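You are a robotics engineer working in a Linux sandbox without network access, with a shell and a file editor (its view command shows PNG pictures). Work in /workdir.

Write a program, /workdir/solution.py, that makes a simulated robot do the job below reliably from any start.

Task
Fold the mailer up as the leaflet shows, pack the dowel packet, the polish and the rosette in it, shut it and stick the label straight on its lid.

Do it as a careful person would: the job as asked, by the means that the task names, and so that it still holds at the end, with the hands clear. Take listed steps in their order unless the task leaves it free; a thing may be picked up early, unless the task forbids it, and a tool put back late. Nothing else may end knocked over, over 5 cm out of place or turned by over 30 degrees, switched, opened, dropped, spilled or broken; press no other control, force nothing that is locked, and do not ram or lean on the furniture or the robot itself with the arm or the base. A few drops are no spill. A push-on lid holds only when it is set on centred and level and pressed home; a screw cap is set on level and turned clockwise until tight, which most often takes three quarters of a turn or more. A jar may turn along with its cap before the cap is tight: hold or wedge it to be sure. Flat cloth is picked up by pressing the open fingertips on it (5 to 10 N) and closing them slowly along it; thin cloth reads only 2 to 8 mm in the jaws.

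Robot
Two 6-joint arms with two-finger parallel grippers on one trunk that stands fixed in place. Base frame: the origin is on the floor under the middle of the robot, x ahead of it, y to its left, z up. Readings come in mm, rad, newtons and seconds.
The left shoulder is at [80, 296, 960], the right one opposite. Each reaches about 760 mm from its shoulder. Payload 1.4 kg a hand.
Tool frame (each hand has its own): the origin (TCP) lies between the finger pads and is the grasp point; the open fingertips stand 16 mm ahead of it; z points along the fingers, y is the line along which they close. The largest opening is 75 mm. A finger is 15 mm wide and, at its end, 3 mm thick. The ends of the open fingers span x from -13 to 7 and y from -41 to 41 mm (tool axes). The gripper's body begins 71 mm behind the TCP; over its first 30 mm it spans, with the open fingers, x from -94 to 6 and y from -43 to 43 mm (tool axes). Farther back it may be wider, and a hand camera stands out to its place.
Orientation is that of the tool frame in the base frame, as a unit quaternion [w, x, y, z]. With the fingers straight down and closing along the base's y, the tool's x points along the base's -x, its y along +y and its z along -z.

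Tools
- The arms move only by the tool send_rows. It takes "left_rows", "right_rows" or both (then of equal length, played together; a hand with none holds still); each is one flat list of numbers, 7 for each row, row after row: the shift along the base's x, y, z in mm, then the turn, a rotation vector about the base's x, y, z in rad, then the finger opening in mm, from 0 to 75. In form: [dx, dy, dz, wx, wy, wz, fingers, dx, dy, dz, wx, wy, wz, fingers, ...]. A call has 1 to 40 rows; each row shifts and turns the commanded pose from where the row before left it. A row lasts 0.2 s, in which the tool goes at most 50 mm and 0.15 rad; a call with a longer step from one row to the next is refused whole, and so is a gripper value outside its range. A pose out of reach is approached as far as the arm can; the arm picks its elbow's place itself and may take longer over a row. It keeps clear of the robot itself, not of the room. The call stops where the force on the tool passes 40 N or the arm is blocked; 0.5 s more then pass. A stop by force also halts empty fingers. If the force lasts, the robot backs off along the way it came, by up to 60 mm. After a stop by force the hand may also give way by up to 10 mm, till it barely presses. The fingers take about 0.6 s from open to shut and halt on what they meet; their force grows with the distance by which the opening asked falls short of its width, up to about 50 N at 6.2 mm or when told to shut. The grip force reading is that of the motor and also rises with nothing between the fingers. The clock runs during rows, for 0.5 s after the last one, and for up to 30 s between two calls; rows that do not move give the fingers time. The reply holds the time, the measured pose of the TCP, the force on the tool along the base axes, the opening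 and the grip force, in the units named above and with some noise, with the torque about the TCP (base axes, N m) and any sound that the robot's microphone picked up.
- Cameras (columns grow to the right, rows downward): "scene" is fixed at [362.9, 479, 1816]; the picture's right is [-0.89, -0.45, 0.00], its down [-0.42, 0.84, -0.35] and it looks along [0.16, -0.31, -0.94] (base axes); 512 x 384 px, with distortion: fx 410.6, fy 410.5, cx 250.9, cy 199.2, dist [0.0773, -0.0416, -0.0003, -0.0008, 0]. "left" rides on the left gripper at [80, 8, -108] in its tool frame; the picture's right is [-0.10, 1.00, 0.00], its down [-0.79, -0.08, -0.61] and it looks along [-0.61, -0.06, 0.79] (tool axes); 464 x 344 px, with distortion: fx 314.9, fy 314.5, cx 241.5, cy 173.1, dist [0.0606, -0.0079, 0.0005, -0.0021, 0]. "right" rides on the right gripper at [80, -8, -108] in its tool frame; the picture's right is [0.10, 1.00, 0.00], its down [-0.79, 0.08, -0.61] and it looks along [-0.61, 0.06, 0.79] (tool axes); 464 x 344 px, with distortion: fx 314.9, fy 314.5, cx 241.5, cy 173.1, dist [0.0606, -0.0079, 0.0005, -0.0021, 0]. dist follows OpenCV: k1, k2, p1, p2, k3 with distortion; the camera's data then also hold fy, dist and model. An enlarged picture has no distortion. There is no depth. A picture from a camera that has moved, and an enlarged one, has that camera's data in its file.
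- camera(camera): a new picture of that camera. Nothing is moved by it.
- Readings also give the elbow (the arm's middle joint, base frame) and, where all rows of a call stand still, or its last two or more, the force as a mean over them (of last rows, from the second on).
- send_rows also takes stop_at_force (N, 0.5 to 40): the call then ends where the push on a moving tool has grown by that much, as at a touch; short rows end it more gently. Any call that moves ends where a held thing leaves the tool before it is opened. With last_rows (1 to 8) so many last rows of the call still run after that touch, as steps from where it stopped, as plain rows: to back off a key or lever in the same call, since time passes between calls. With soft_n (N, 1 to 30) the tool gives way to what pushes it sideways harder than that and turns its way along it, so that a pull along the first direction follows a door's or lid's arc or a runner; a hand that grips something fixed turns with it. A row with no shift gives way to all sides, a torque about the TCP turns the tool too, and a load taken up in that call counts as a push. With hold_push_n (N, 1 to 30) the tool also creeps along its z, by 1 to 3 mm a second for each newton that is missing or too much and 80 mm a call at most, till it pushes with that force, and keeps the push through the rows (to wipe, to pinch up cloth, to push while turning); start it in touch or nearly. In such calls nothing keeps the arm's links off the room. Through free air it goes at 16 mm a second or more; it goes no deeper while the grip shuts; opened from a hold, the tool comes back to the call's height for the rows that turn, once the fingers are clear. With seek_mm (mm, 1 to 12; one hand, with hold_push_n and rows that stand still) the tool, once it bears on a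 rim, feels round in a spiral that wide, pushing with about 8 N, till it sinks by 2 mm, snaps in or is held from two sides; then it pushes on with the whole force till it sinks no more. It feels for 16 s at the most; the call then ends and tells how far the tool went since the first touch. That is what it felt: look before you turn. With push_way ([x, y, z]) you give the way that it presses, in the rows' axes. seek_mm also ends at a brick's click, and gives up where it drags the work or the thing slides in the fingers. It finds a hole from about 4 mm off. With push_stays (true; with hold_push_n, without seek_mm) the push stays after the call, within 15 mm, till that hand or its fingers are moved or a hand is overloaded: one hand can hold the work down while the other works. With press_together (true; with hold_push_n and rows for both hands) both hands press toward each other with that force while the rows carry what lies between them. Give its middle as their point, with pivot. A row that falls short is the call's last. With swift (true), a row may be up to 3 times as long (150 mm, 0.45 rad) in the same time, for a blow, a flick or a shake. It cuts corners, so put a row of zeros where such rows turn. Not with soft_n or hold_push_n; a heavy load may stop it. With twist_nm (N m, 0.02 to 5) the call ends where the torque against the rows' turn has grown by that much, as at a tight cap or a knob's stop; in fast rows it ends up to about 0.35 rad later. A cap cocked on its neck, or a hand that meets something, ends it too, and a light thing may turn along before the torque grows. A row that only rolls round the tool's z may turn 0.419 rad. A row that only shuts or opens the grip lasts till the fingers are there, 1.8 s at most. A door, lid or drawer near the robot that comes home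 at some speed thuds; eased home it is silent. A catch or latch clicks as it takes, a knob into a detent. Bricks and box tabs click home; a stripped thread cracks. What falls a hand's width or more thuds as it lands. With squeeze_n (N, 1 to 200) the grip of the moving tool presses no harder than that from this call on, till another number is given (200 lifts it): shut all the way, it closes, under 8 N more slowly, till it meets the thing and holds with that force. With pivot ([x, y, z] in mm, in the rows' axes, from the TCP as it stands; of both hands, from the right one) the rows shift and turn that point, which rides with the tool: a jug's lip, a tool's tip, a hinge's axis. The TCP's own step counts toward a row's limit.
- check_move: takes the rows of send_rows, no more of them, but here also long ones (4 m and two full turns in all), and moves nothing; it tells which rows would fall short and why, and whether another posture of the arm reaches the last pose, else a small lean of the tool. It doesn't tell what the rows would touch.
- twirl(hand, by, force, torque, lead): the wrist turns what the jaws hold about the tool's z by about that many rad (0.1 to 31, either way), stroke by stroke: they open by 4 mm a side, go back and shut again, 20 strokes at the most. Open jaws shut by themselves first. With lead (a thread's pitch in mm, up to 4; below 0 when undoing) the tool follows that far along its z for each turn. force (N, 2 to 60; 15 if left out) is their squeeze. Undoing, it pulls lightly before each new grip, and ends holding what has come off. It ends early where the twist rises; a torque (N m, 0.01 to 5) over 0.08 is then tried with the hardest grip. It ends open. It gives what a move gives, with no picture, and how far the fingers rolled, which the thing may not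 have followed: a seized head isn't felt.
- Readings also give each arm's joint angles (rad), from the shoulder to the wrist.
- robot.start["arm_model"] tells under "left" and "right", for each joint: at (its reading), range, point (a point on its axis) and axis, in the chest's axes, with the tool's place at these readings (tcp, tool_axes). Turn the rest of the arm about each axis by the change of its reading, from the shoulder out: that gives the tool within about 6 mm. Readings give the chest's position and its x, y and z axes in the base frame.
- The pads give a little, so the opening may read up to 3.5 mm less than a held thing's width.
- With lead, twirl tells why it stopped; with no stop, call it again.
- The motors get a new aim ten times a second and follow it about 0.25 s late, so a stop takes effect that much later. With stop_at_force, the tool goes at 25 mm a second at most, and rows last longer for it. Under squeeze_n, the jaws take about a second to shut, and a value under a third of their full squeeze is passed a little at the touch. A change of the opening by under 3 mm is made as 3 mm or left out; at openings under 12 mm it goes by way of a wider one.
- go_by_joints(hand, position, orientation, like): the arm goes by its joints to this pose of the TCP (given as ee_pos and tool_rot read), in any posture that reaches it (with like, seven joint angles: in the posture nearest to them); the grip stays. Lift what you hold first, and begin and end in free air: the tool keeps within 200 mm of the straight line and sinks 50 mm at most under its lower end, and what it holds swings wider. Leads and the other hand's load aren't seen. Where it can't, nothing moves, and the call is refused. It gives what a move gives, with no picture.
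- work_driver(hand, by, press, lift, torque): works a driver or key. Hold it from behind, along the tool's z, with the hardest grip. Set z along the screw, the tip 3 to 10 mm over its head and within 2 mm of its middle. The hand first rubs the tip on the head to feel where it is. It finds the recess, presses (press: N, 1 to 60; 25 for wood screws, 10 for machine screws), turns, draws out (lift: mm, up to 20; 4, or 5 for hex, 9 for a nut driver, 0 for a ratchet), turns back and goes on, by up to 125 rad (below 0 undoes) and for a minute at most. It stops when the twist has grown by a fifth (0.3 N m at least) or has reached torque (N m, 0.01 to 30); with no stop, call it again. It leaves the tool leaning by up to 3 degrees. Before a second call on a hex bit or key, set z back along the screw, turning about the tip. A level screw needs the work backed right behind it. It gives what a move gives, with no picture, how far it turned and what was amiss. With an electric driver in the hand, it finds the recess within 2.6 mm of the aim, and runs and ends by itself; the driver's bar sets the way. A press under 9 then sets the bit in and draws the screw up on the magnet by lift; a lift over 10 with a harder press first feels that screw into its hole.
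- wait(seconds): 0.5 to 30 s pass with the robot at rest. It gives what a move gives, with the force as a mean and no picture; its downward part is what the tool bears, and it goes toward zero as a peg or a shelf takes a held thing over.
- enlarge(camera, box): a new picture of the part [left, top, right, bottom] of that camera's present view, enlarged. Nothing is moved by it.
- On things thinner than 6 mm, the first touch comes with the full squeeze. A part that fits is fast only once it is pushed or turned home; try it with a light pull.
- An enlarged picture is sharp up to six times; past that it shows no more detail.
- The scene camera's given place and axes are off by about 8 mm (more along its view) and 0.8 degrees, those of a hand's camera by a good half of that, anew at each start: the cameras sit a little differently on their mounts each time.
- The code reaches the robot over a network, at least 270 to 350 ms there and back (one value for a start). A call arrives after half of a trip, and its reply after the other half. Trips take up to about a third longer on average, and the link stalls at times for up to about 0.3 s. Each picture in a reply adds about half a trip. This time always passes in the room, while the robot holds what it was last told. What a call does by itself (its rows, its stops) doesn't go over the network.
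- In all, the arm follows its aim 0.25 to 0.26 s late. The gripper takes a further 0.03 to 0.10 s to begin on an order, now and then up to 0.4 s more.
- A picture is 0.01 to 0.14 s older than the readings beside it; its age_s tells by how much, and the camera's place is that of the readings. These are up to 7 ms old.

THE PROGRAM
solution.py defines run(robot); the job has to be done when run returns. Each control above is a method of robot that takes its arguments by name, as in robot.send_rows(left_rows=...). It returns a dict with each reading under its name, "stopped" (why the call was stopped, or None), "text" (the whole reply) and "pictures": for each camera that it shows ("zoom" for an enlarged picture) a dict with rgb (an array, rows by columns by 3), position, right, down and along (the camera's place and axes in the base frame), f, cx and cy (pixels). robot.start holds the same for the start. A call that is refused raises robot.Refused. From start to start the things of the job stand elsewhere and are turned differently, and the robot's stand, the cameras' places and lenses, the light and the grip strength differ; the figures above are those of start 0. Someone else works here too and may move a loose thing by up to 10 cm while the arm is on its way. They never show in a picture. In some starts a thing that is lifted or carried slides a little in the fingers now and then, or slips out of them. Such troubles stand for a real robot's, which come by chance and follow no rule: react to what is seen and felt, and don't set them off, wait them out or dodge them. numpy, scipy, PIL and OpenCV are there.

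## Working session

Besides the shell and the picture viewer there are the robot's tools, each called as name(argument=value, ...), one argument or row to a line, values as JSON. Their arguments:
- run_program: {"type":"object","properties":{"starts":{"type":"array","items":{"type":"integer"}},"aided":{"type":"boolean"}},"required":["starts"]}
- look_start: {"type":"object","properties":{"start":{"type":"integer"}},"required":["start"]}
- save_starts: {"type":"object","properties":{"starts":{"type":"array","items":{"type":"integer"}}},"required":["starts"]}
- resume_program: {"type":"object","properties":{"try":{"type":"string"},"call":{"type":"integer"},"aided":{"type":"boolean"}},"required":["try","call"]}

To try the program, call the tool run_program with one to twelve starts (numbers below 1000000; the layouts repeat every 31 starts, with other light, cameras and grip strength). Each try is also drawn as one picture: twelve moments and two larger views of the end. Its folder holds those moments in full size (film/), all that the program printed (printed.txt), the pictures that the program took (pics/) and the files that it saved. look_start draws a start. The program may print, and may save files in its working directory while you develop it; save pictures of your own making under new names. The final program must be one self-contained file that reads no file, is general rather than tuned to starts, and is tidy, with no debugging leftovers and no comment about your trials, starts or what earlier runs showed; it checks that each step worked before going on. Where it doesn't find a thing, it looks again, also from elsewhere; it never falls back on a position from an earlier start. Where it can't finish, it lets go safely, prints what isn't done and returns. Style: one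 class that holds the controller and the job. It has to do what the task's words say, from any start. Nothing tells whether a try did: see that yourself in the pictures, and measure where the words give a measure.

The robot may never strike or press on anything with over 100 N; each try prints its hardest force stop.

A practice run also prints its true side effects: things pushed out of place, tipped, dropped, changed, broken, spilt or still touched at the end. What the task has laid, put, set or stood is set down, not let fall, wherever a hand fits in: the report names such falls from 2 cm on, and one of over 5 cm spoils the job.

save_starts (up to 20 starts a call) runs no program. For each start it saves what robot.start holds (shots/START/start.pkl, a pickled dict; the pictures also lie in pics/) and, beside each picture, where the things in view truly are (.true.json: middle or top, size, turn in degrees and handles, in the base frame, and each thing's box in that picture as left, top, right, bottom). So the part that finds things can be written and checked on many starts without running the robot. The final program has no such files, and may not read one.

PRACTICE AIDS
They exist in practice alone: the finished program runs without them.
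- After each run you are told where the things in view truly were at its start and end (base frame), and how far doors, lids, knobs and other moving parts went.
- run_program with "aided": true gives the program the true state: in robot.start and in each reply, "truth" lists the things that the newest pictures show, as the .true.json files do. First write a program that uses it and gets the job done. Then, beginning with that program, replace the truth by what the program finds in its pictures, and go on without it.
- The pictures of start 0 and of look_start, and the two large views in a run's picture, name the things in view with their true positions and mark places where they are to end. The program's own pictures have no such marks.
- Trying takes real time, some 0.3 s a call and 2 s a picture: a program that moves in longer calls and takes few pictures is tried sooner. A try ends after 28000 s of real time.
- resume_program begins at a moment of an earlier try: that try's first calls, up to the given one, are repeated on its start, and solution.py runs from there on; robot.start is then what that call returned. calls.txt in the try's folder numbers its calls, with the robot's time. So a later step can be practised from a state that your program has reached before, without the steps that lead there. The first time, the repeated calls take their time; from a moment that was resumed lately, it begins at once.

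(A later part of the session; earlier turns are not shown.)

```bash
cd /workdir/dev; cat wrap.py; cat src/20_arm.py
```

```text
import pickle,json,sys,os,time,traceback,glob,subprocess
from job import *
del run
def fmt(x):
    if isinstance(x,(np.ndarray,float,np.floating)): return np.round(x,1).tolist()
    return x
LOC={'mailer':(0,0),'mailer back wall':(0,78.2),'mailer front wall':(0,-77.8),'mailer lid':(0,154.4)}
for s_,n_ in((1,'right'),(-1,'left')):
    for k_,v_ in{'back ear':(112,76.7),'front ear':(112.2,-76.6),'inner wall':(178.8,0),'outer wall':(120,0),'wall top':(149.8,0),'lid wing':(101,155.4)}.items():LOC[f'mailer {n_} {k_}']=(s_*v_[0],v_[1])
def truepose(T):
    T=[t for t in T if t['name'] in LOC and t['centre'][2]<743]
    a=np.array([complex(*LOC[t['name']]) for t in T]);b=np.array([complex(*t['centre'][:2]) for t in T])
    z=((b-b.mean())*np.conj(a-a.mean())).sum();z/=abs(z);o=b.mean()-z*a.mean();return vec(o.real,o.imag,np.degrees(np.angle(z)))
STD={'time','chest position','chest axes'}|{h+'_'+k for h in SIDES for k in('ee_pos','tool_rot','wrist_force','moment','gripper_width','grip_force','joint angles','elbow')}
def short(n): return ''.join(w[0] for w in n.split())
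def pname(t): return t['name'][7:].replace('lid wing','wing').replace('lid tuck','tuck').replace('tuck flap','tuck')
def upgrade(s):
    for k,v in dict(away=['right','left'],corrected={h:0*Z for h in SIDES},best=dict(s.angles),tries=Counter(),clicks=0,packed={},carried={}).items(): s.__dict__.setdefault(k,v)
class Dev(MailerJob):
    def __init__(s,robot,resume=None):
        f=open('log.txt','w')
        if resume:
            s.__dict__.update(pickle.load(open(glob.glob(f'/workdir/runs/{resume[0]}*/st_{resume[1]}.pkl')[0],'rb')));s.robot=robot
            if s.feeder is None: s.feeder=np.zeros((0,3))
            s.map_room();upgrade(s)
            if 'friction' not in s.__dict__: s.friction={h:FRICTION.copy() for h in SIDES};s.doubt={h:np.diag(DOUBT**2) for h in SIDES}
        else:
            s.n=0;s.truth={};s.fresh=[];super().__init__(robot);s.upd(robot.start)
        s.f=f;s.keep=True
    def upd(s,r):
        if r.get('truth'): s.fresh=[t['name'] for t in r['truth']]
        for t in r.get('truth') or []: s.truth[t['name']]=t
    def say(s,*a): print(f'[{s.n}]',*map(fmt,a),file=s.f,flush=True)
    note=say
    def mark(s,name=''):
        pickle.dump({k:v for k,v in s.__dict__.items() if k not in('robot','f','room')},open(f'st_{s.n}.pkl','wb'));s.say('MARK',name,'t',s.now['time'])
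    def call(s,name,**k):
        if s.now['time']>getattr(s,'cap',1e9): raise TimeoutError('cap')
        before={h:s.joints(h) for h in SIDES};r=super().call(name,**k);s.n+=1;s.upd(r)
        if name=='send_rows' and getattr(s,'verbose',0):
            for h in SIDES:
                if h+'_rows' in k:
                    D=lambda a:' '.join(f'{v:5.2f}' for v in np.degrees(a));q=s.joints(h);M,o=box_frame(s.place)
                    s.say(h[0],len(k[h+'_rows'])//7,'dq',D(q-before[h]),'| lag',D(s.command[h]-q),'| e',D(s.aim[h]-s.links(h)),'| w',D(s.friction[h]),(s.pose(h)[0]-s.goal(h)[0])@M)
        if r.get('stopped'): s.say('STOPPED',r['stopped'])
        for l in r['text'].split('\n'):
            if name=='send_rows' and l.split(':')[0] not in STD and 'joints allow' not in l and 'mean force' not in l and 'stops so far' not in l and 'stopped in' not in l: s.say('TEXT',l[:300])
        return r
    def force(s,h): return np.array(s.now[h+"_wrist_force"],float)
    def look(s,hand=None,box=None):
        pic=super().look(hand,box)
        if s.keep:
            name=f"p{s.n:04d}{(hand or 's')[0]}"
            cv2.imwrite(name+'.png',pic['rgb'][:,:,::-1])
            d={k:v for k,v in pic.items() if k not in('rgb','warmth','light','hidden')}
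            d.update(hidden=cv2.imencode('.png',pic['hidden'])[1],truth={n:s.truth[n] for n in s.fresh},place=s.place,angles=dict(s.angles),poses={h:(*s.pose(h),s.width(h),s.links(h)) for h in SIDES})
            pickle.dump(d,open(name+'.pic','wb'))
        return pic
    def tang(s):
        return ' '.join(short(pname(t))+'='+str(int(t['now'])) for t in s.truth.values() if t.get('now') and t['name'] in s.fresh)
    def take_truth(s):
        for t in s.truth.values():
            if 'now' in t and pname(t) in s.angles and t['name'] in s.fresh: s.angles[pname(t)]=float(t['now'])
    def st(s,h,tag=''):
        p,R=s.pose(h);g,G=s.goal(h);M,o=box_frame(s.place)
        s.say(tag,h[0],'tipM',(p-o)@M,'err',(p-g)@M,'rerr',np.degrees(np.linalg.norm(log(R@G.T))),'F',s.force(h)@M,'g',s.width(h))
    def tq(s,h,tag=''):
        q=s.joints(h);p,R,pts,ax=s.forward(h,q);J=np.vstack([cross(ax,p-pts).T/1000,ax.T]);t=-J.T@np.r_[s.force(h),s.now[h+'_moment']];lag=s.command[h]-q
        s.say(tag,h[0],'lag',np.degrees(lag),'tq',np.round(t,2).tolist(),'K',(t/lag).round().tolist(),'F',s.force(h))
    def W(s,p,R=None,g=None,F=None):
        M,o=box_frame(s.place)
        return (None if p is None else o+M@vec(*p),None if R is None else M@R,g,None if F is None else M@vec(*F))
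    def snap(s,name='',p=(0,0,20),w=420):
        pic=s.zoom(s.W(p)[0],w);t=s.truth.get('mailer inside');s.say(name,s.tang(),'| in',t and (t.get('top'),t['yaw']));return pic
    def closeup(s,h):
        if getattr(s,'peeking',1): s.look(h,(170,110,310,215))
    def where(s,e): return [f.name for f in traceback.extract_tb(e.__traceback__)][1:]
    def go_on(s,first,last=99,cap=1e9,most=9):
        s.cap=s.now['time']+cap;s.most=most
        try:
            for name,step in list(s.steps().items())[first:last]:
                s.persist(step);s.mark('STEP '+name)
            s.park(*SIDES)
        except Exception: s.say(traceback.format_exc())
    def begin(s,name):
        super().begin(name)
        if name in getattr(s,'stop_before',()): raise TimeoutError('stop before '+name)
        if s.tries[name]>getattr(s,'most',9): raise TimeoutError('tries '+name)
        s.watching=name in getattr(s,'watched',())
    def watch(s):
        if getattr(s,'watching',0): s.peek('')
    def peek(s,tag='peek'):
        if getattr(s,'peeking',1): s.snap(tag,w=520,p=(0,30,30))
    def check(s,*outcomes):
        t=time.process_time();s.inspect(*outcomes);s.say('seen',s.place,' '.join(f'{short(n)}={a:.0f}' for n,a in s.angles.items() if abs(a)>.5),'| true',s.tang(),s.tplace(),round(time.process_time()-t,1))
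    def tplace(s):
        t=s.truth.get('mailer inside');m=s.truth.get('mailer');return t and (t.get('top') or t.get('centre'),t['yaw']),m and (m['centre'],m['yaw'])
def loadpic(f):
    d=pickle.load(open(f[:-4]+'.pic','rb'));d['rgb']=cv2.imread(f[:-4]+'.png')[:,:,::-1].copy();d['hidden']=cv2.imdecode(d['hidden'],0)
    rgb=cv2.GaussianBlur(d['rgb'].astype(np.float32),(0,0),.7);d['warmth']=1.25*rgb[...,0]-rgb[...,2];d['light']=100*np.log(rgb.mean(2)+20)
    return d
def loadstate(run,n):
    s=Dev.__new__(Dev);s.__dict__.update(pickle.load(open(glob.glob(f'/workdir/runs/{run}*/st_{n}.pkl')[0],'rb')));s.f=sys.stdout;upgrade(s);s.map_room();return s

class MailerJob:
    """The controller of both arms, and the job."""

    def __init__(self, robot):
        self.robot = robot
        self.now = robot.start
        self.lens = robot.start["pictures"]
        self.rng = np.random.default_rng(0)
        self.chain, self.mount, self.fix, self.apex = {}, {}, {}, {}
        self.aim, self.command, self.friction, self.doubt, self.way, self.grip = {}, {}, {}, {}, {}, {}
        self.scene_fix, self.corrected = np.zeros(6), {hand: 0 * Z for hand in SIDES}
        self.sightings, self.away = [], list(SIDES)
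        self.place, self.angles = None, dict.fromkeys(NAMES[1:], 0.0)
        self.best, self.tries, self.clicks = dict(self.angles), Counter(), 0
        self.edge, self.end, self.clutter, self.things = 0.0, -1000.0, np.zeros((0, 3)), {}
        self.label, self.feeder, self.packed, self.carried = None, np.zeros((0, 3)), {}, {}
        self.map_room()
        for hand in SIDES:
            self.chain[hand] = self.read_chain(robot.start["arm_model"][hand])
            self.fix[hand] = np.zeros(len(ARM_ERRORS))
            self.chain[hand]["zero"] += self.chain[hand]["at"] - self.solve(hand, *self.true_pose(
                hand, self.chain[hand]["at"])[:2])[0]
            self.fix[hand] = ARM_USUAL.copy()
            self.aim[hand], self.command[hand] = self.joints(hand), self.joints(hand)
            self.friction[hand], self.doubt[hand], self.way[hand] = FRICTION.copy(), np.diag(DOUBT ** 2), np.zeros(6)
            self.grip[hand] = 75.0
            p, R = self.forward(hand, self.aim[hand])[:2]
            self.mount[hand] = R.T @ (self.lens[hand]["position"] - p), R.T @ camera_axes(self.lens[hand])

    # ---------------------------------------------------------------- kinematics

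    def read_chain(self, model):
        lift = vec(*self.now["chest position"]).round(-1)
        axes, points = unit(np.array(model["axis"], float)[JOINTS]), np.array(model["point"])[JOINTS] + lift
        u, _, vt = np.linalg.svd(np.array(model["tool_axes"], float).T)
        tcp, wrist = np.array(model["tcp"]) + lift, points[4] + axes[4] * dot(points[5] - points[4], axes[4])
        foot = vec(*points[0, :2], points[1, 2])
        return dict(at=np.array(model["at"])[JOINTS], range=np.array(model["range"])[JOINTS], point=points, axis=axes,
                    tcp=tcp, R=u @ vt, foot=foot, hand=(tcp - wrist) @ u @ vt + TIP, zero=np.zeros(6),
                    sign=np.where([1, 0, 0, 0, 1, 1], -np.sign(axes[0, 2]), 1),
                    bones=np.linalg.norm(np.diff([foot, *points[1:4], wrist], axis=0), axis=1))

    def forward(self, hand, q):
        """TCP pose by the motors' model, with the joints' points and axes."""
        c = self.chain[hand]
        R, t, points, axes = np.eye(3), np.zeros(3), [], []
        for point, axis, angle in zip(c["point"], c["axis"], q - c["at"]):
            points.append(R @ point + t)
            axes.append(R @ axis)
            R = R @ exp(axis * angle)
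            t = points[-1] - R @ point
        return R @ c["tcp"] + t, R @ c["R"], np.array(points), np.array(axes)

    def true_pose(self, hand, q, fix=None):
        """Fingertip pose with the calibration applied, and its Jacobian."""
        fix = self.fix[hand] if fix is None else fix
        p, R, points, axes = self.forward(hand, q + fix[:6])
        sag = fix[18:21] * levers(p, R, points, axes) / 100
        move = sag @ cross(axes[1:4], p - points[1:4]) + fix[21:25] @ unit(np.diff(points[:5], axis=0))
        tilt = exp(fix[9:12])
        R = tilt @ exp(sag @ axes[1:4]) @ R
        tip = tilt @ (p + move - MIDDLE) + MIDDLE + fix[6:9] + R @ TIP
        return tip, R, np.vstack([cross(axes, p + R @ TIP - points).T, axes.T])

    def solve(self, hand, tips, Rs):
        """Rough joint angles for many poses at once, and how far they keep from the joints' limits."""
        c, fix = self.chain[hand], self.fix[hand]
        tilt, (offset, upper, fore, knuckle) = exp(fix[9:12]), c["bones"] + fix[21:25]
        Rs = tilt.T @ Rs
        w = (tips - MIDDLE - fix[6:9]) @ tilt + MIDDLE - Rs @ c["hand"] - c["foot"]
        out = unit(w * [1, 1, 0])
        side, z = cross(Z, out), Rs[..., 2]
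        pitch = np.arctan2(dot(z, out), z[..., 2]) % (2 * np.pi)
        r, h = dot(w, out) - offset - knuckle * np.sin(pitch), w[..., 2] - knuckle * np.cos(pitch)
        bend = np.arccos(np.clip((r * r + h * h - upper ** 2 - fore ** 2) / (2 * upper * fore), -1, 1))
        lean = np.arctan2(r, h) - np.arctan2(fore * np.sin(bend), upper + fore * np.cos(bend))
        q = np.stack([-np.arctan2(out[..., 1], out[..., 0]), lean, bend, pitch - lean - bend,
                      np.arcsin(np.clip(dot(z, side), -1, 1)),
                      np.arctan2(-dot(Rs[..., 0], side), dot(Rs[..., 1], side))], -1)
        q = q * c["sign"] + c["zero"] - fix[:6]
        low, high = c["range"].T
        return q, np.minimum(np.minimum(q - low, high - q).min(-1), bend - 0.3)

    def balls(self, hand, q, opening):
        """Centres of the balls that cover an arm, for many joint angles at once."""
        c, fix = self.chain[hand], self.fix[hand]
        a = np.moveaxis((q + fix[:6] - c["zero"]) * c["sign"], -1, 0)[..., None]
        out = X * np.cos(a[0]) - Y * np.sin(a[0])
        side = cross(Z, out)
        bones = c["bones"] + fix[21:25]
        points = [c["foot"] + bones[0] * out]
        for length, pitch in zip(bones[1:], np.cumsum(a[1:4], 0)):
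            along = out * np.sin(pitch) + Z * np.cos(pitch)
            points.append(points[-1] + length * along)
        z, y = along * np.cos(a[4]) + side * np.sin(a[4]), side * np.cos(a[4]) - along * np.sin(a[4])
        y = y * np.cos(a[5]) + cross(y, z) * np.sin(a[5])
        local = HAND[:, :3] + c["hand"] + np.multiply.outer(opening, HAND[:, 3])[..., None] * Y / 2
        links = [points[i] + u * (points[i + 1] - points[i]) + off * cross(along, side) for i, u, off, _ in ARM]
        centres = np.concatenate([points[3][..., None, :] + local @ np.stack([cross(y, z), y, z], -2),
                                  np.stack(links, -2)], -2)
        return (centres - MIDDLE) @ exp(fix[9:12]).T + MIDDLE + fix[6:9]

    def inverse(self, hand, tip, R, q=None):
        """Joint angles for a true fingertip pose."""
        weight = vec(1, 1, 1, 120, 120, 120)
        low, high = self.chain[hand]["range"].T + [[0.03], [-0.03]]
        low[2] += 0.25
        q = np.clip(self.solve(hand, tip, R)[0] if q is None else q, low, high)
        for _ in range(30):
            p1, R1, J = self.true_pose(hand, q)
            e = np.r_[tip - p1, log(R @ R1.T)] * weight
            if np.linalg.norm(e) < 0.05:
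                break
            J = J * weight[:, None]
            step = np.linalg.solve(J.T @ J + 10 * np.eye(6), J.T @ e)
            q = np.clip(q + step * min(1.0, 0.4 / np.abs(step).max()), low, high)
        if np.linalg.norm(e) > 5:
            raise Failure(f"the {hand} hand cannot reach {np.round(tip)}")
        return q

    def joints(self, hand):
        """The motors' angles, steadied with the reading of the TCP."""
        q = np.array(self.now[hand + "_joint angles"], float)[JOINTS]
        p, _, points, axes = self.forward(hand, q)
        J = cross(axes, p - points).T
        return q + J.T @ np.linalg.solve(J @ J.T + 200 ** 2 * np.eye(3), self.now[hand + "_ee_pos"] - p)

    def links(self, hand):
        return self.joints(hand) - PLAY * self.way[hand]

    def pose(self, hand):
        return self.true_pose(hand, self.links(hand))[:2]

    def goal(self, hand):
        return self.true_pose(hand, self.aim[hand])[:2]

    def width(self, hand):
        return self.now[hand + "_gripper_width"]

    # ---------------------------------------------------------------- motion

    def call(self, name, **args):
        try:
            reply = getattr(self.robot, name)(**args)
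        except self.robot.Refused as refusal:
            self.aim = {hand: self.links(hand) for hand in SIDES}
            raise Failure(f"the robot refused a call ({refusal})") from None
        if "left_ee_pos" in reply:
            self.now = reply
            self.clicks += "click" in reply["text"]
        return reply

    def play(self, hand, plan, **options):
        """Send a list of (commanded joint angles, opening); tells whether the hand got to its end."""
        for first in range(0, len(plan), 40):
            commands, openings = zip((self.command[hand], None), *plan[first:first + 40])
            poses = [self.forward(hand, command)[:2] for command in commands]
            rows = [float(value) for (p0, R0), (p1, R1), opening in zip(poses, poses[1:], openings[1:])
                    for value in (*(p1 - p0), *log(R1 @ R0.T), opening)]
            reply = self.call("send_rows", **{hand + "_rows": rows}, **options)
            self.command[hand], self.grip[hand] = commands[-1], openings[-1]
            if reply["stopped"]:
                # A stop makes both arms slack, so one that was pressing has to press again.
                other = OTHER[hand]
                command, aim = self.command[other], self.aim[other]
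                self.resync(hand)
                self.resync(other)
                if np.abs(command - aim).max() > 0.07:
                    self.aim[other] = aim
                    self.play(other, [(q, self.grip[other]) for q in np.linspace(self.command[other], command, 10)[1:]])
                return False
            if short := re.search(r"out of reach.*?row (\d+).*?short by ([\d.]+) mm", reply["text"]):
                row = int(short[1])
                share = min(float(short[2]) / (np.linalg.norm(poses[row][0] - poses[row - 1][0]) + 0.1), 1)
                self.resync(hand)
                self.command[hand] = commands[row] + (commands[row - 1] - commands[row]) * share
                return False
        return True

    def resync(self, hand):
        self.command[hand], self.aim[hand] = self.joints(hand), self.links(hand)
        self.doubt[hand][:6, :6] += np.diag((4 * DOUBT[:6]) ** 2)

    def burden(self, hand, q):
        """How the joints' friction scales with the weight that they bear in a posture."""
        return np.r_[1, (0.05, 0.6, 0.85) + np.abs(levers(*self.forward(hand, q))) / (400, 700, 330), 1, 1]

    def track(self, hand, path):
        """Commands that take the joints along (angles, opening, force), ahead of their friction, and ease out."""
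        plan, last, at = [], self.command[hand], self.links(hand)
        lead = np.clip((last - at) / (self.friction[hand] * self.burden(hand, at) + PLAY), -1, 1)
        for q, grip, force in path:
            friction, moves = self.friction[hand] * self.burden(hand, q), np.abs(q - at) > DEADBAND
            self.way[hand] = np.where(moves, np.sign(q - at), self.way[hand])
            lead, at = np.where(moves, self.way[hand], lead), np.where(moves, q, at)
            steps = [at + lead * (friction + PLAY)]
            if force is not None:
                give = self.true_pose(hand, q)[2][:3].T @ force / STIFFNESS
                ahead = np.where(np.abs(q - self.aim[hand]) > 4e-4, lead, np.tanh(give / 0.005))
                steps = [q + give + ahead * (friction + PLAY)]
            if not plan and np.abs(steps[0] - q + self.aim[hand] - last).max() > 0.01:
                steps.insert(0, steps[0] - q + self.aim[hand])
            for step in steps:
                (p0, R0), (p1, R1) = self.forward(hand, last)[:2], self.forward(hand, step)[:2]
                n = int(max(np.linalg.norm(p1 - p0) / 46, np.linalg.norm(log(R1 @ R0.T)) / 0.135)) + 1
                plan += [(last + (step - last) * (i + 1) / n, grip) for i in range(n)]
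                last = step
            self.aim[hand] = q
        before = plan[-2][0] if len(plan) > 1 else self.command[hand]
        return plan[:-1] + [(before + share * (last - before), plan[-1][1]) for share in (0.55, 0.85, 1, 1)]

    def learn_friction(self, hand, before, most=np.inf):
        """After a move through free air, the joints' lags show their friction and where the command truly stands.

        If the hand ends more than so many mm off its goal, it is the command that is in doubt."""
        if np.linalg.norm(self.pose(hand)[0] - self.goal(hand)[0]) > most:
            self.doubt[hand][:6, :6] += np.diag((10 * DOUBT[:6]) ** 2)
        q, way = self.joints(hand), self.way[hand]
        burden, inverse = way * self.burden(hand, q), np.linalg.inv(self.true_pose(hand, q)[2])
        surplus = self.command[hand] - q - burden * self.friction[hand]
        k = (np.abs(q - before) > 0.002) | (way * surplus > 0)
        H, P = np.c_[inverse, np.diag(burden)][k], self.doubt[hand] + np.diag(DRIFT ** 2)
        noise = inverse[k] * (DOUBT[:6] / 3) ** 2 @ inverse[k].T + 0.0025 ** 2 * np.eye(k.sum())
        gain = P @ H.T @ np.linalg.inv(H @ P @ H.T + noise)
        change = gain @ surplus[k]
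        self.command[hand], self.doubt[hand] = self.command[hand] - inverse @ change[:6], P - gain @ H @ P
        self.friction[hand] = np.clip(self.friction[hand] + change[6:], 0.4 * FRICTION, 2 * FRICTION)

    def trace(self, hand, stops, step):
        """Joint path along straight lines through stops of (tip, axes, opening, force); None keeps a value."""
        q, grip, path = self.aim[hand], self.grip[hand], []
        p0, R0 = self.goal(hand)
        for stop in stops:
            p1, R1, opening, force = (*stop, None, None, None)[:4]
            p1, R1 = p0 if p1 is None else p1, R0 if R1 is None else R1
            start, grip = grip, grip if opening is None else float(opening)
            spin = log(R1 @ R0.T)
            n = int(max(np.linalg.norm(p1 - p0) / step, np.linalg.norm(spin) / min(0.12, step / 100),
                        abs(grip - start) / (2 * step))) + 1
            for u in (np.arange(n) + 1) / n:
                q = self.inverse(hand, p0 + (p1 - p0) * u, exp(spin * u) @ R0, q)
                path.append((q, start + (grip - start) * u, force))
            p0, R0 = p1, R1
        return path

    def move(self, hand, *stops, step=15.0, exact=None, rest=0, **options):
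        """Go through some stops; tells whether nothing stopped the hand."""
        before, error, plan = self.joints(hand), self.error(hand), self.track(hand, self.trace(hand, stops, step))
        free = self.play(hand, plan + plan[-1:] * (1 if exact else rest), **options)
        return free and (not exact or self.error(hand) < error + 11 and self.settle(hand, before, exact))

    def error(self, hand):
        (p, R), (goal, axes) = self.pose(hand), self.goal(hand)
        return np.linalg.norm(np.r_[p - goal, 50 * log(R @ axes.T)])

    def settle(self, hand, before, exact):
        """Correct a move till the tips are within so many mm of their goal; if they are held up, take that back."""
        friction, doubt, shift = self.friction[hand], self.doubt[hand].copy(), 0
        for again in (True, True, True, False):
            command = self.command[hand]
            self.learn_friction(hand, before)
            before, shift = self.joints(hand), shift + command - self.command[hand]
            if self.error(hand) < (exact if again else exact + 3):
                return True
            if not again:
                self.friction[hand], self.doubt[hand], self.command[hand] = friction, doubt, self.command[hand] + shift
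            if not self.play(hand, self.track(hand, [(self.aim[hand], self.grip[hand], None)])):
                break
        self.note("NOT SETTLED", hand, self.error(hand))
        return False

    def map_room(self, without=None):
        """Work out how far each place over the table is from all that stands on it, but for the mailer."""
        groups = [thing["points"] for name, thing in self.things.items() if name != without]
        index = np.round((np.concatenate([self.clutter, self.feeder, *groups]) - GRID[0, 0]) / (2 * CELL)).astype(int)
        free = np.ones((*GRID[::2, ::2].shape[:2], 64), bool)
        free[tuple(index[((index >= 0) & (index < free.shape)).all(1)].T)] = free[-1, -1, -1] = False
        self.room = 2 * CELL * distance_transform_edt(free).astype(np.float32) - 2

    def clearance(self, points):
        """How far points are from the robot's stand and from the things on the table."""
        x, y, z = np.moveaxis(points, -1, 0)
        plate = np.hypot(np.maximum(x - 182, 0), np.maximum(z - 865, 0))
        feet = np.hypot(np.maximum(np.hypot(x - 60, np.abs(y) - 300) - 76, 0), np.maximum(z - 985, 0))
        index = np.moveaxis(points - GRID[0, 0], -1, 0) / (2 * CELL)
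        return np.min([plate, feet, map_coordinates(self.room, index, order=1, mode="nearest")], 0)

    def gaps(self, balls, card=None, place=None, other=None, touch=0.0):
        """Each ball's distance from the table, the card, the robot's body, the other things and the other arm."""
        gap = np.hypot(np.maximum(balls[..., 2] - TABLE, 0), np.maximum(self.edge - balls[..., 0], 0))
        if card is not None:
            M, origin = box_frame(place)
            gap = np.minimum(gap, card.query((balls - origin) @ M, distance_upper_bound=100)[0] - CARD / 2)
        gap += touch
        gap[..., :UPPER_ARM] = np.minimum(gap[..., :UPPER_ARM], self.clearance(balls[..., :UPPER_ARM, :]))
        if other is not None:
            gap = np.minimum(gap, (cdist(balls.reshape(-1, 3), other) - RADII).min(1).reshape(gap.shape))
        return gap - RADII

    def surroundings(self, hand):
        other = self.balls(OTHER[hand], self.links(OTHER[hand]), self.width(OTHER[hand]))
        card = None if self.place is None else cKDTree(card_points(self.angles))
        return card, self.place, other

    def free_route(self, hand, goal, opening, load, wanted):
        """Postures that lead to a goal round whatever is in the way: two trees grow toward each other."""
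        start, around = self.aim[hand], self.surroundings(hand)
        low, high = self.chain[hand]["range"].T + [[0.1], [-0.1]]
        low[2] += 0.45

        def spare(q):
            return self.gaps(self.balls(hand, q, opening), *around) - load * (np.arange(len(RADII)) < 2)

        def advance(a, b):
            q = line(a, b, 0.035)
            needs = [np.minimum(gap + 40 * np.abs(q - end).max(1)[:, None], margin) for end, gap in ends]
            blocked = (spare(q) < np.minimum(*needs)).any(1)
            return np.r_[[a], q][blocked.argmax() * 3 // 4] if blocked.any() else b

        def backed(q, scatter):
            _, R, J = self.true_pose(hand, q)
            shift = self.rng.random(2) @ [Z, -R[:, 2]] + self.rng.normal(0, 0.25, 3)
            return q + scatter * np.clip(np.linalg.solve(J, np.r_[70 * shift, self.rng.normal(0, 0.06, 3)]), -0.6, 0.6)

        ends, trees = [(end, spare(end) - 1.5) for end in (start, goal)], ([[start]], [[goal]])
        for i in range(900):
            margin = np.interp(i, (100, 500), (wanted, 11))
            if i % 4 < 2:
                tree = trees[1 - i % 2]
                target = backed(tree[self.rng.integers(len(tree))][-1], min(i, 1))
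            else:
                target = start + (goal - start) * self.rng.random() + self.rng.normal((0, -0.4, 0, 0.25, 0, 0), 0.3)
            target, halves = np.clip(target, low, high), []
            for tree in trees[::1 if i % 2 else -1]:
                route = min(tree, key=lambda route: np.abs(route[-1] - target).sum())
                halves.append(route + [advance(route[-1], target)])
                target = halves[-1][-1]
                if np.abs(target - route[-1]).max() > 0.02:
                    tree.append(halves[-1])
            if np.array_equal(halves[0][-1], halves[1][-1]):
                route, short = (halves[0] + halves[1][-2::-1])[::1 if i % 2 else -1], [start]
                while len(route) > 1:
                    skip = next((n for n in range(len(route) - 1, 1, -1) if advance(route[0], route[n]) is route[n]), 1)
                    route = route[skip:]
                    short.append(route[0])
                return short
        raise Failure(f"the {hand} arm finds no free way")

    def travel(self, hand, goal, opening=None, load=0.0):
        """Go by the joints through free air; a load reaches that far round the fingertips."""
        opening = self.grip[hand] if opening is None else opening
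        for margin in (25, 45, 60):
            route = self.free_route(hand, goal, opening, load, margin)
            self.away = [other for other in self.away if other != hand] + [hand]
            path = [(q, opening, None) for a, b in zip(route, route[1:]) for q in line(a, b, 0.075)]
            plan, before = self.track(hand, path), self.joints(hand)
            empty = self.width(hand) < self.grip[hand] + 3
            if self.play(hand, plan + plan[-1:], **dict(squeeze_n=200) if empty else {}):
                return self.learn_friction(hand, before, 25)
        raise Failure(f"the {hand} arm met something on its way")

    def go(self, hand, tip, R, opening=None, load=0.0):
        self.travel(hand, self.inverse(hand, tip, R), opening, load)

    def park(self, *hands):
        """Take these hands aside, the one that moved last first."""
        for hand in [hand for hand in self.away[::-1] if hand in hands]:
            out = vec(0.45, -0.9 * SIDES[hand], 0)
            self.go(hand, self.chain[hand]["foot"] + 270 * out, turn(Z, heading(out)) @ DOWN)
            self.away.remove(hand)
            self.fix[hand][6:9] -= self.corrected[hand]
            self.corrected[hand] = 0 * Z
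```

```bash
cd /workdir/dev; cat src/45_inspect.py src/30_vision.py
```

```text
    # ---------------------------------------------------------------- inspecting the folds

    def likeness(self, pics, fit):
        """How well a fit explains the pictures' edges and their card-coloured parts."""
        total, frames = (fit["hit"] - 0.5).sum(), panel_frames(fit["angles"])
        for pic, (eye, R) in zip(pics, fit["cameras"]):
            if "card" not in pic:
                uv = np.argwhere(pic["hidden"][::7, ::7] == 0)[:, ::-1] * 7.0
                _, red, yellow = self.tints(pic)
                card = np.clip(np.minimum(red / 0.08, yellow / 0.12), 0, 1)
                pic["card"] = rays(uv, pic) @ pic["R"], sample(card, uv) - 0.5
            total += 0.6 * pic["card"][1][cast(eye, pic["card"][0] @ R.T, frames)[0] >= 0].sum()
        return total

    def match(self, pics, starts, names):
        """The fit that explains the pictures best; where a panel fits badly, its crease is tried at other angles."""
        def attempt(start, reaches, shift):
            angles, caught = dict(start["angles"]), []
            for side in SIDES:
                angles.update(side_wall(side, angles[f"{side} outer wall"], bend_of(angles, side)))
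                if locked(angles, side):
                    angles.update(side_wall(side, 89, 178), **dict.fromkeys(row_and_ears(side), 89))
                    caught += [*row_and_ears(side), f"{side} inner wall"]
            if len(caught) == 8:
                angles.update({"front wall": 89.5, "back wall": 89.5})
                caught += ["front wall", "back wall"]
            hinges = {name: 5 if name in names else 2.5 for name in creases if name not in caught and (
                name in names or max(abs(angles[n]) for n in (name, name.replace("inner wall", "wall top"))) > 3)}
            fit = self.fit_edges(pics, reaches, shift, hinges, {**start, "angles": angles})
            return {**fit, "score": self.likeness(pics, fit)}

        creases = [name for name in NAMES[1:] if not name.endswith("top")]
        best = max((attempt(start, (16, 10, 6, 3, 2), (6, 2)) for start in starts), key=lambda fit: fit["score"])
        for name in creases * 2:
            own, carried = best["hit"][best["panel"] == NAMES.index(name)], best["hit"][RIDES[name][best["panel"]]]
            if all(hits.sum() >= 0.6 * len(hits) - 1 for hits in (own, carried)) and (len(own) > 5 or name not in names):
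                continue
            lever = ((RIM[RIDES[name][OWNER]] - PANELS[name]["hinge"]) @ PANELS[name]["out"]).max()
            angles = np.arange(-12 * name.endswith("ear"), 116, np.clip(1100 / lever, 7, 16))
            if name.endswith("inner wall"):
                angles = np.arange(0, 181, 15) - best["angles"][name.replace("inner wall", "wall top")]
            fits = [attempt({**best, "angles": {**best["angles"], name: a}}, (9, 3), (1, 0.3)) for a in angles]
            fit = attempt(max(fits, key=lambda fit: fit["score"]), (9, 5, 3, 2), (3, 1))
            if fit["score"] > best["score"] + 3:
                best = fit
        return attempt(best, (3, 2), (3, 1))

    def viewpoints(self, names):
        """Hands and postures from which these flaps show their angles well, the best first."""
        M, origin = box_frame(self.place)
        frames, groups = panel_frames(self.angles), {True: [], False: []}
        for name, (R, t) in frames.items():
            rim = PANELS[name]["rim"][::3] @ R.T + t
            groups[bool(set(PANELS[name]["chain"]) & set(names))].append(np.c_[rim, np.tile(R[:, 2], (len(rim), 1))])
        anchor = np.concatenate(groups[False])
        flaps, found = np.concatenate(groups[True] or [anchor]), []
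        liking = (0, 1, 1, 0.3) if names else (0, 0.5, 0.9, 1)
        for hand in sorted(SIDES.keys() - self.carried):
            q, eyes, Rs = self.views(hand, origin + M @ flaps[:, :3].mean(0), 40, (250, 430), 2000)
            eyes, Rs = (eyes - origin) @ M, M.T @ Rs
            sights = flaps[:, :3] - eyes[:, None]
            facing = np.abs(dot(unit(sights), flaps[:, 3:]))
            worth = self.in_view(hand, flaps[:, :3], eyes, Rs) * np.interp(facing, (0.2, 0.4, 0.75, 1), liking)
            worth *= np.interp(np.linalg.norm(sights, axis=-1), (250, 500), (1, 0.4))
            worth *= (0.3 + np.minimum(self.in_view(hand, anchor[:, :3], eyes, Rs).mean(1), 0.7))[:, None]
            for i in np.argsort(-worth.mean(1))[:25]:
                clear = cast(eyes[i], sights[i], frames)[1] > 0.96
                found.append(((worth[i] * clear).mean() - 0.03 * np.abs(q[i] - self.aim[hand]).max(), hand, q[i]))
        return [view[1:] for view in sorted(found, key=lambda view: -view[0])]

    def inspect(self, *outcomes):
        """Find the mailer's place and folds, from above and if need be with a hand's camera; outcomes are guesses."""
        names, tried = list({name for outcome in outcomes for name in outcome if not name.endswith("top")}), []
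        starts = [dict(place=self.place, angles={**self.angles, **outcome}) for outcome in (*outcomes, {})]
        self.park(*SIDES)
        pics = [self.zoom(box_frame(self.place)[1] + 30 * Z, 560)]
        fit = max((self.fit_edges(pics, (16, 10, 6, 3, 2), (8, 3), start=start) for start in starts),
                  key=lambda fit: fit["hit"].sum())
        if fit["hit"].mean() < 0.4:
            found = self.find_blank(self.zoom(box_frame(self.place)[1], 900), np.arange(-48, 49, 4) + self.place[2])
            if found is not None:
                starts += [{**start, "place": found} for start in starts]
                pics = [self.zoom(box_frame(found)[1] + 30 * Z, 560)]
        while True:
            fit = self.match(pics, starts, names)
            doubtful = [name for name in names if fit["spread"].get(name, 0) > 2 + 3 * ("inner" in name)
                        or (fit["angles"][name] < 25 and "inner" not in name or name in LID_FLAPS) and not tried
                        or fit["hit"][RIDES[name][fit["panel"]]].sum() < 0.5 * RIDES[name][fit["panel"]].sum()]
            self.note("match", len(pics), fit["hit"].mean() * 100, fit["score"], doubtful)
            if fit["hit"].mean() > 0.5:
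                self.place, self.angles = fit["place"], fit["angles"]
                if not doubtful or len(tried) == 2:
                    return
            if len(tried) == 4 or not self.look_over(doubtful, tried):
                if fit["hit"].mean() > 0.5:
                    return
                raise Failure("the mailer cannot be made out")
            pics.append(self.look(tried[-1][0]))
            starts = [fit] + [{**start, "place": self.place} for start in starts[:len(outcomes) + 1]]

    def look_over(self, names, tried):
        """Take a hand's camera to a view of these flaps that is not among those tried."""
        for hand, q in self.viewpoints(names):
            if not any(hand == other and np.abs(q - done).max() < 0.4 for other, done in tried):
                try:
                    self.park(OTHER[hand])
                    self.travel(hand, q, 75)
                except Failure:
                    continue
                tried.append((hand, q))
                return True
        return False

    def check_unmoved(self):
        """Fail if the scene camera shows the mailer elsewhere than it is thought to be."""
        fit = self.fit_edges([self.zoom(box_frame(self.place)[1] + 30 * Z, 560)], (9, 6, 3, 2), (4, 1.5))
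        self.note("unmoved?", fit["hit"].sum(), len(fit["hit"]), fit["place"] - self.place)
        if len(fit["hit"]) > 30 and (fit["hit"].mean() < 0.35 or np.linalg.norm((fit["place"] - self.place) * [1, 1, 2]) > 8):
            raise Failure("the mailer has been moved")

    def refine(self, hand):
        """Till a hand is parked, correct its calibration by how its own camera sees the mailer."""
        pic = self.look(hand)
        fit = self.fit_edges([pic], (14, 9, 6, 4, 3, 2))
        (eye, R), (M, origin), tip = fit["cameras"][0], box_frame(self.place), self.pose(hand)[0]
        error = origin + M @ (eye + R @ ((tip - pic["at"]) @ pic["R"])) - tip
        self.note("refine", hand, error @ M, fit["hit"].sum(), len(fit["hit"]))
        if fit["hit"].sum() < max(20, 0.4 * len(fit["hit"])) or np.linalg.norm(error) > 9:
            return self.check_unmoved()
        self.fix[hand][6:9] += error
        self.corrected[hand] += error

    # ---------------------------------------------------------------- pictures

    def camera_pose(self, hand, q, fix=None):
        fix = self.fix[hand] if fix is None else fix
        tip, R, _ = self.true_pose(hand, q, fix)
        place, axes = self.mount[hand]
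        return tip + R @ (place + fix[12:15] - TIP), R @ axes @ exp(fix[15:18])

    def scene_pose(self, fix=None):
        fix = self.scene_fix if fix is None else fix
        return self.lens["scene"]["position"] + fix[:3], camera_axes(self.lens["scene"]) @ exp(fix[3:])

    def look(self, hand=None, box=None):
        """A picture of a hand's camera or the scene's, with its calibrated pose and the parts that the robot hides."""
        name = hand or "scene"
        if box is None:
            pic = self.call("camera", camera=name)["pictures"][name]
        else:
            pic = self.call("enlarge", camera=name, box=[int(v) for v in box])["pictures"]["zoom"]
        pic["hand"], pic["q"] = hand, hand and self.links(hand)
        pic["at"], pic["R"] = self.camera_pose(hand, pic["q"]) if hand else self.scene_pose()
        pic["hidden"], pic["doubt"] = self.robot_mask(pic), (2.5, 0.008) if hand else (0.1, 1e-4)
        rgb = cv2.GaussianBlur(pic["rgb"].astype(np.float32), (0, 0), 0.7)
        pic["warmth"], pic["light"] = 1.25 * rgb[..., 0] - rgb[..., 2], 100 * np.log(rgb.mean(2) + 20)
        return pic

    def zoom(self, point, width):
        """An enlarged scene picture that spans about this many mm round a point."""
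        lens, (at, R) = self.lens["scene"], self.scene_pose()
        size = np.array(lens["rgb"].shape[1::-1])
        half = size * np.clip(width * lens["f"] / np.linalg.norm(point - at) / size[0], 1 / 6, 1) / 2
        middle = np.clip(pixel((point - at) @ R, lens), half, size - half)
        return self.look(box=[*(middle - half), *(middle + half)])

    def robot_mask(self, pic):
        mask, own = np.zeros(pic["rgb"].shape[:2], np.uint8), pic["hand"]
        if own:
            fix, (place, axes) = self.fix[own], self.mount[own]
            profile = [(-8, 3, 17), (-28, 7, -11), (-53, 19, -41), (-92, 27, -58), (-92, 27, -65)]
            for s, pair in product((1, -1), zip(profile, profile[1:])):
                corners = [(x, s * (self.width(own) / 2 + y), z) for back, thick, z in pair
                           for x in (6, back) for y in (0, thick)]
                uv = pixel((corners - place - fix[12:15]) @ axes @ exp(fix[15:18]), pic)
                cv2.fillConvexPoly(mask, cv2.convexHull(uv.astype(np.int32)), 1)
            mask[int(pic["cy"] + 0.37 * pic["f"]):] = 1
            mask = cv2.dilate(mask, disc(7 if own in self.apex else 15))
        for hand in SIDES.keys() - {own}:
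            d = (self.balls(hand, self.links(hand), self.width(hand)) - pic["at"]) @ pic["R"]
            for point, radius in zip(d, RADII + 6):
                if point[2] > 0.5 * np.linalg.norm(point):
                    size = pic["f"] * radius * np.linalg.norm(point) / point[2] ** 2
                    cv2.circle(mask, tuple(int(v) for v in pixel(point, pic)), int(size), 1, -1)
        return mask

    def outline(self, pic, eye, R, frames):
        """The card's edges in view: panels, points, pixels, ways along and out in the picture, and their kinds."""
        axes, shifts = (np.array(part)[OWNER] for part in zip(*frames.values()))
        P, N = np.einsum("nij,nj->ni", axes, RIM) + shifts, np.einsum("nij,nj->ni", axes, OUTWARD)
        sight = unit(eye - P)
        face = axes[..., 2] * np.sign(dot(sight, axes[..., 2]))[:, None]
        depth, cut_face = (P - eye) @ R[:, 2], CUT * np.maximum(dot(sight, N), 0)
        fluted = (np.abs(OUTWARD[:, 1]) > 0.75) & (CARD * cut_face * pic["f"] > 1.5 * depth)
        P = P + CARD / 2 * face * np.where(fluted, 0, np.where(cut_face > 0, -1, 1))[:, None]
        uv = pixel((P - eye) @ R, pic)
        k = np.flatnonzero((depth > 30) & (sample(pic["hidden"], uv, 1) == 0) & (CUT | (dot(sight, face) > 0.12)))
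        first, far = cast(eye, P[k] - 0.5 * N[k] - eye, frames)
        k = k[(first == OWNER[k]) | ((far - 1) * depth[k] > -2)]
        d, uv, face, N = (P[k] - eye) @ R, uv[k], face[k], N[k]
        along = pixel(d + cross(N, face) @ R, pic) - uv
        out = unit(along[:, ::-1] * [1, -1] + 1e-9)
        beyond = np.where((dot(sight[k], face) > 0.2)[:, None], N, -face)
        out *= np.sign(dot(pixel(d + beyond @ R, pic) - uv, out))[:, None]
        behind, far = cast(eye, rays(uv + out * 1.3 * pic["f"] / d[:, 2:], {**pic, "R": R}), frames)
        gap = far - np.linalg.norm(d, axis=1)
        slant = np.abs(dot(face, np.array([axes[:, 2] for axes, _ in frames.values()])[behind]))
        kind = np.where(fluted[k], FLUTES, np.where(behind < 0, BARE, SHADE))
        seen = (kind != SHADE) | (behind != OWNER[k]) & ((gap > 10) | CUT[k] & (gap > -4) & (slant < 0.9))
        return dict(panel=OWNER[k][seen], point=P[k][seen], uv=uv[seen], along=along[seen], out=out[seen], kind=kind[seen])

    @staticmethod
    def evidence(pic, edges, reach):
        """How clearly the picture shows each edge at offsets across its expected place; 1 is just enough."""
        offsets = np.arange(-reach - 1, reach + 1.01, 0.5)
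        across = edges["uv"][:, None] + offsets[:, None] * edges["out"][:, None]
        bare, shade, flutes = (edges["kind"] == kind for kind in (BARE, SHADE, FLUTES))
        found = np.zeros((len(across), len(offsets) - 4))
        warmth, light = sample(pic["warmth"], across[bare], np.nan), sample(pic["light"], across[shade], np.nan)
        found[bare], found[shade] = (warmth[:, :-4] - warmth[:, 4:]) / 10, np.abs(light[:, :-4] - light[:, 4:]) / 6
        along = np.arange(-4.5, 4.6, 1.5)[:, None, None, None] * edges["along"][flutes, None]
        light = sample(pic["light"], across[flutes] + along, np.nan)
        ripple = np.nan_to_num(np.sqrt(np.mean(np.diff(light, 2, axis=0) ** 2, 0)))
        found[flutes] = uniform_filter1d(ripple, 5, axis=1)[:, 2:-2] / 6
        return offsets[2:-2], np.nan_to_num(found) * (sample(pic["hidden"], across[:, 2:-2], 1) == 0)

    def fit_edges(self, pics, reaches, shift=(0, 0), hinges=None, start=None):
        """Fit the mailer's place, some folds and the cameras' poses to pictures, each within its spread."""
        hinges, start = hinges or {}, start or dict(place=self.place, angles=self.angles)
        n = 3 + len(hinges)
        spread = np.r_[shift[0], shift[0], shift[1], list(hinges.values()),
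                       np.repeat([pic["doubt"] for pic in pics], 3)] + 1e-6
        x = np.zeros(len(spread))
        x[n:n + len(start.get("mounts", ()))] = start.get("mounts", ())

        def state():
            M, origin = box_frame(start["place"] + x[:3])
            folds = {name: start["angles"][name] + a for name, a in zip(hinges, x[3:])}
            return start["place"] + x[:3], {**start["angles"], **folds}, [
                ((pic["at"] + pic["R"] @ own[:3] - origin) @ M, M.T @ pic["R"] @ exp(own[3:]))
                for pic, own in zip(pics, x[n:].reshape(-1, 6))]

        for reach in reaches:
            (place, angles, cameras), rows = state(), []
            frames = panel_frames(angles)
            for i, (pic, (eye, R)) in enumerate(zip(pics, cameras)):
                edges = self.outline(pic, eye, R, frames)
                offsets, clear = self.evidence(pic, edges, reach)
                j = np.argmax(np.minimum(clear, 3 + clear / 4) * np.exp(-0.5 * (offsets / reach) ** 2), 1)
                j = j.clip(1, len(offsets) - 2)
                a, b, c = (clear[np.arange(len(j)), j + step] for step in (-1, 0, 1))
                offset = offsets[j] + 0.5 * np.clip(0.5 * (a - c) / np.minimum(a - 2 * b + c, -1e-3), -1, 1)
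                P, d = edges["point"], (edges["point"] - eye) @ R
                moves = [*(box_frame(place)[0][:2] @ R), np.radians(cross(Z, P)) @ R]
                for name in hinges:
                    axes, t = frames[name]
                    swing = cross(axes @ PANELS[name]["axis"], P - axes @ PANELS[name]["hinge"] - t)
                    moves.append(np.radians(swing) @ R * RIDES[name][edges["panel"], None])
                moves += [-axis for axis in (X, Y, Z)] + [-cross(axis, d) for axis in (X, Y, Z)]
                J = np.zeros((len(P), len(x)))
                J[:, np.r_[:n, n + 6 * i:n + 6 * i + 6]] = np.stack(
                    [dot(pixel(d + 1e-5 * move, pic) - edges["uv"], edges["out"]) / 1e-5 for move in moves], 1)
                weight = (b > 1) * np.where(edges["kind"] == SHADE, 0.08, 0.25)
                rows.append((J, offset, weight, np.maximum(1.2, 0.8 * pic["f"] / d[:, 2]), edges["panel"], b))
            J, offset, weight, leeway, panel, clear = (np.concatenate(part) for part in zip(*rows))
            change = np.zeros(len(x))
            for _ in range(6):
                w = weight / (1 + ((offset - J @ change) / max(0.5, reach / 5)) ** 2) / max(0.5, reach / 3) ** 2
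                H = J.T @ (J * w[:, None])
                change = np.linalg.solve(H + np.diag(spread ** -2), J.T @ (w * offset) - x * spread ** -2)
            x += change
        place, angles, cameras = state()
        return dict(place=place, angles=angles, cameras=cameras, mounts=x[n:], H=H, panel=panel,
                    spread=dict(zip(hinges, np.sqrt(np.diag(np.linalg.inv(H + np.diag(spread ** -2))))[3:])),
                    hit=np.clip(clear - 0.5, 0, 1) * (np.abs(offset - J @ change) < leeway))

    # ---------------------------------------------------------------- calibration

    def sight(self, pic):
        """Add a picture of the flat blank to the calibration's data."""
        fit = self.fit_edges([{**pic, "doubt": (20, 0.08)}], (30, 20, 12, 8, 5, 3, 2, 2))
        if fit["hit"].sum() < max(50, (0.7 if pic["hand"] else 0.4) * len(fit["hit"])):
            return False
        slack, (eye, R) = np.repeat((0.5, 0.002) if pic["hand"] else (0.1, 1e-4), 3), fit["cameras"][0]
        spread = np.linalg.inv(fit["H"][3:, 3:] + np.diag(np.repeat((1e-3, 10.0), 3))) + np.diag(slack ** 2)
        self.sightings.append(dict(hand=pic["hand"], q=pic["q"], eye=eye, R=R,
                                   weight=np.linalg.cholesky(np.linalg.inv(spread)).T))
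        return True

    def find_apexes(self, hand, pics):
        """The two fingertips' pixels, from pictures in which card lies behind them."""
        image = np.max([pic["warmth"] for pic in pics], 0)
        place, axes = self.mount[hand]
        found = []
        for s in (1, -1):
            point = vec(4, s * (self.width(hand) / 2 + 1.3), 16)
            u, v = pixel((point - place) @ axes, self.lens[hand]).astype(int)
            patch = cv2.resize(image[v - 30:v + 40, u - 30:u + 30], None, fx=4, fy=4, interpolation=cv2.INTER_CUBIC)
            dark = (patch < np.percentile(patch, [3, 60]).mean()).astype(np.uint8)
            _, labels, stats, _ = cv2.connectedComponentsWithStats(dark)
            ys, xs = np.nonzero(labels == 1 + np.argmax(stats[1:, cv2.CC_STAT_AREA]))
            top = ys < ys.min() + 10
            if ys.min() == 0 or np.ptp(xs[top]) > 50:
                return
            found.append((point, vec(u - 30 + (xs[top].mean() + 0.5) / 4 - 0.5, v - 30 + ys.min() / 4 - 0.5)))
        self.apex[hand] = found

    def calibrate(self):
        """Fit both arms' errors, the cameras' mounts and the blank's place to all sightings."""
        n = len(ARM_ERRORS)
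        scale = np.r_[ARM_ERRORS, ARM_ERRORS, [9.0] * 3, [0.012] * 3, 100, 100, 30]
        usual = np.r_[ARM_USUAL, ARM_USUAL, np.zeros(6), self.place]

        def split(y):
            x = usual + y * scale
            return {"left": x[:n], "right": x[n:2 * n]}, x[2 * n:-3], x[-3:]

        def misfit(y):
            fixes, scene_fix, place = split(y)
            (M, origin), out = box_frame(place), [y]
            for s in self.sightings:
                at, R = self.camera_pose(s["hand"], s["q"], fixes[s["hand"]]) if s["hand"] else self.scene_pose(scene_fix)
                e = s["weight"] @ np.r_[((at - origin) @ M - s["eye"]) @ s["R"], log(s["R"].T @ M.T @ R)]
                out.append(e / (1 + e @ e / 30) ** 0.25)
            for hand, found in self.apex.items():
                for point, uv in found:
                    d = (point - self.mount[hand][0] - fixes[hand][12:15]) @ self.mount[hand][1] @ exp(fixes[hand][15:18])
                    out.append((pixel(d, self.lens[hand]) - uv) / 0.4)
            return np.concatenate(out)

        start = (np.r_[self.fix["left"], self.fix["right"], self.scene_fix, self.place] - usual) / scale
        fit = least_squares(misfit, start, max_nfev=8, xtol=1e-3, ftol=1e-3)
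        self.fix, self.scene_fix, self.place = split(fit.x)
        return fit.cost

    def views(self, hand, target, spread, distances, count=4000):
        """Random postures whose camera looks at about a point: joint angles, camera places and axes."""
        place, axes = self.mount[hand]
        Rs = leaning(self.rng, 55, count)
        gaze = Rs @ axes @ unit(vec(0, -0.22, 1))
        eyes = target + self.rng.uniform(-spread, spread, (count, 3)) * [1, 1, 0]
        eyes -= gaze * self.rng.uniform(*distances, (count, 1))
        q, slack = self.solve(hand, eyes - Rs @ (place - TIP), Rs)
        k = np.flatnonzero((slack > 0.2) & (gaze[:, 2] < -0.5))
        k = k[self.gaps(self.balls(hand, q[k], self.grip[hand]), *self.surroundings(hand)).min(1) > 35]
        return q[k], eyes[k], Rs[k] @ axes

    def in_view(self, hand, points, eyes, Rs):
        """Which points fall into the part of the picture that is free of the fingers, for each of the views."""
        lens = self.lens[hand]
        d = (points - eyes[:, None]) @ Rs
        uv = pixel(d, lens)
        return (d[..., 2] > 60) & (uv > 10).all(-1) & (uv < (2 * lens["cx"] - 20, 1.1 * lens["cy"])).all(-1)

    def survey(self, hand, count=10):
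        """Photograph the flat blank from varied postures of this hand, and calibrate."""
        M, origin = box_frame(self.place)
        rim = np.concatenate([panel["rim"][::3] for panel in PANELS.values()]) @ M.T + origin
        q, eyes, Rs = self.views(hand, origin + M @ BALANCE, 90, (230, 400))
        seen = self.in_view(hand, rim, eyes, Rs) & (np.linalg.norm(rim - eyes[:, None], axis=-1) < 480)
        shares = seen.mean(1) * (Rs[:, 2, 2] < -0.6)
        k = np.flatnonzero(shares > min(0.3, 0.5 * shares.max()))[:8 * count]
        if len(k) < count:
            raise Failure(f"the {hand} camera cannot see the blank")
        q, scale, chosen = q[k], vec(2, 2, 1, 1, 1, 0.6), [np.argmax(shares[k])]
        while len(chosen) < count:
            chosen.append(np.argmax(cdist(q * scale, q[chosen] * scale).min(1)))
        pics, good = [], 0
        while chosen:
            nearest = min(chosen, key=lambda i: np.abs(q[i] - self.aim[hand]).max()) if pics else chosen[0]
            chosen.remove(nearest)
            self.travel(hand, q[nearest], 75)
            pics.append(self.look(hand))
            good += self.sight(pics[-1])
            if len(pics) in (1, 3):
                self.calibrate()
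        self.find_apexes(hand, pics)
        cost = self.calibrate()
        self.note("survey", hand, good, cost, hand in self.apex)
        if good < count / 2:
            raise Failure(f"the {hand} camera does not make out the blank")
```

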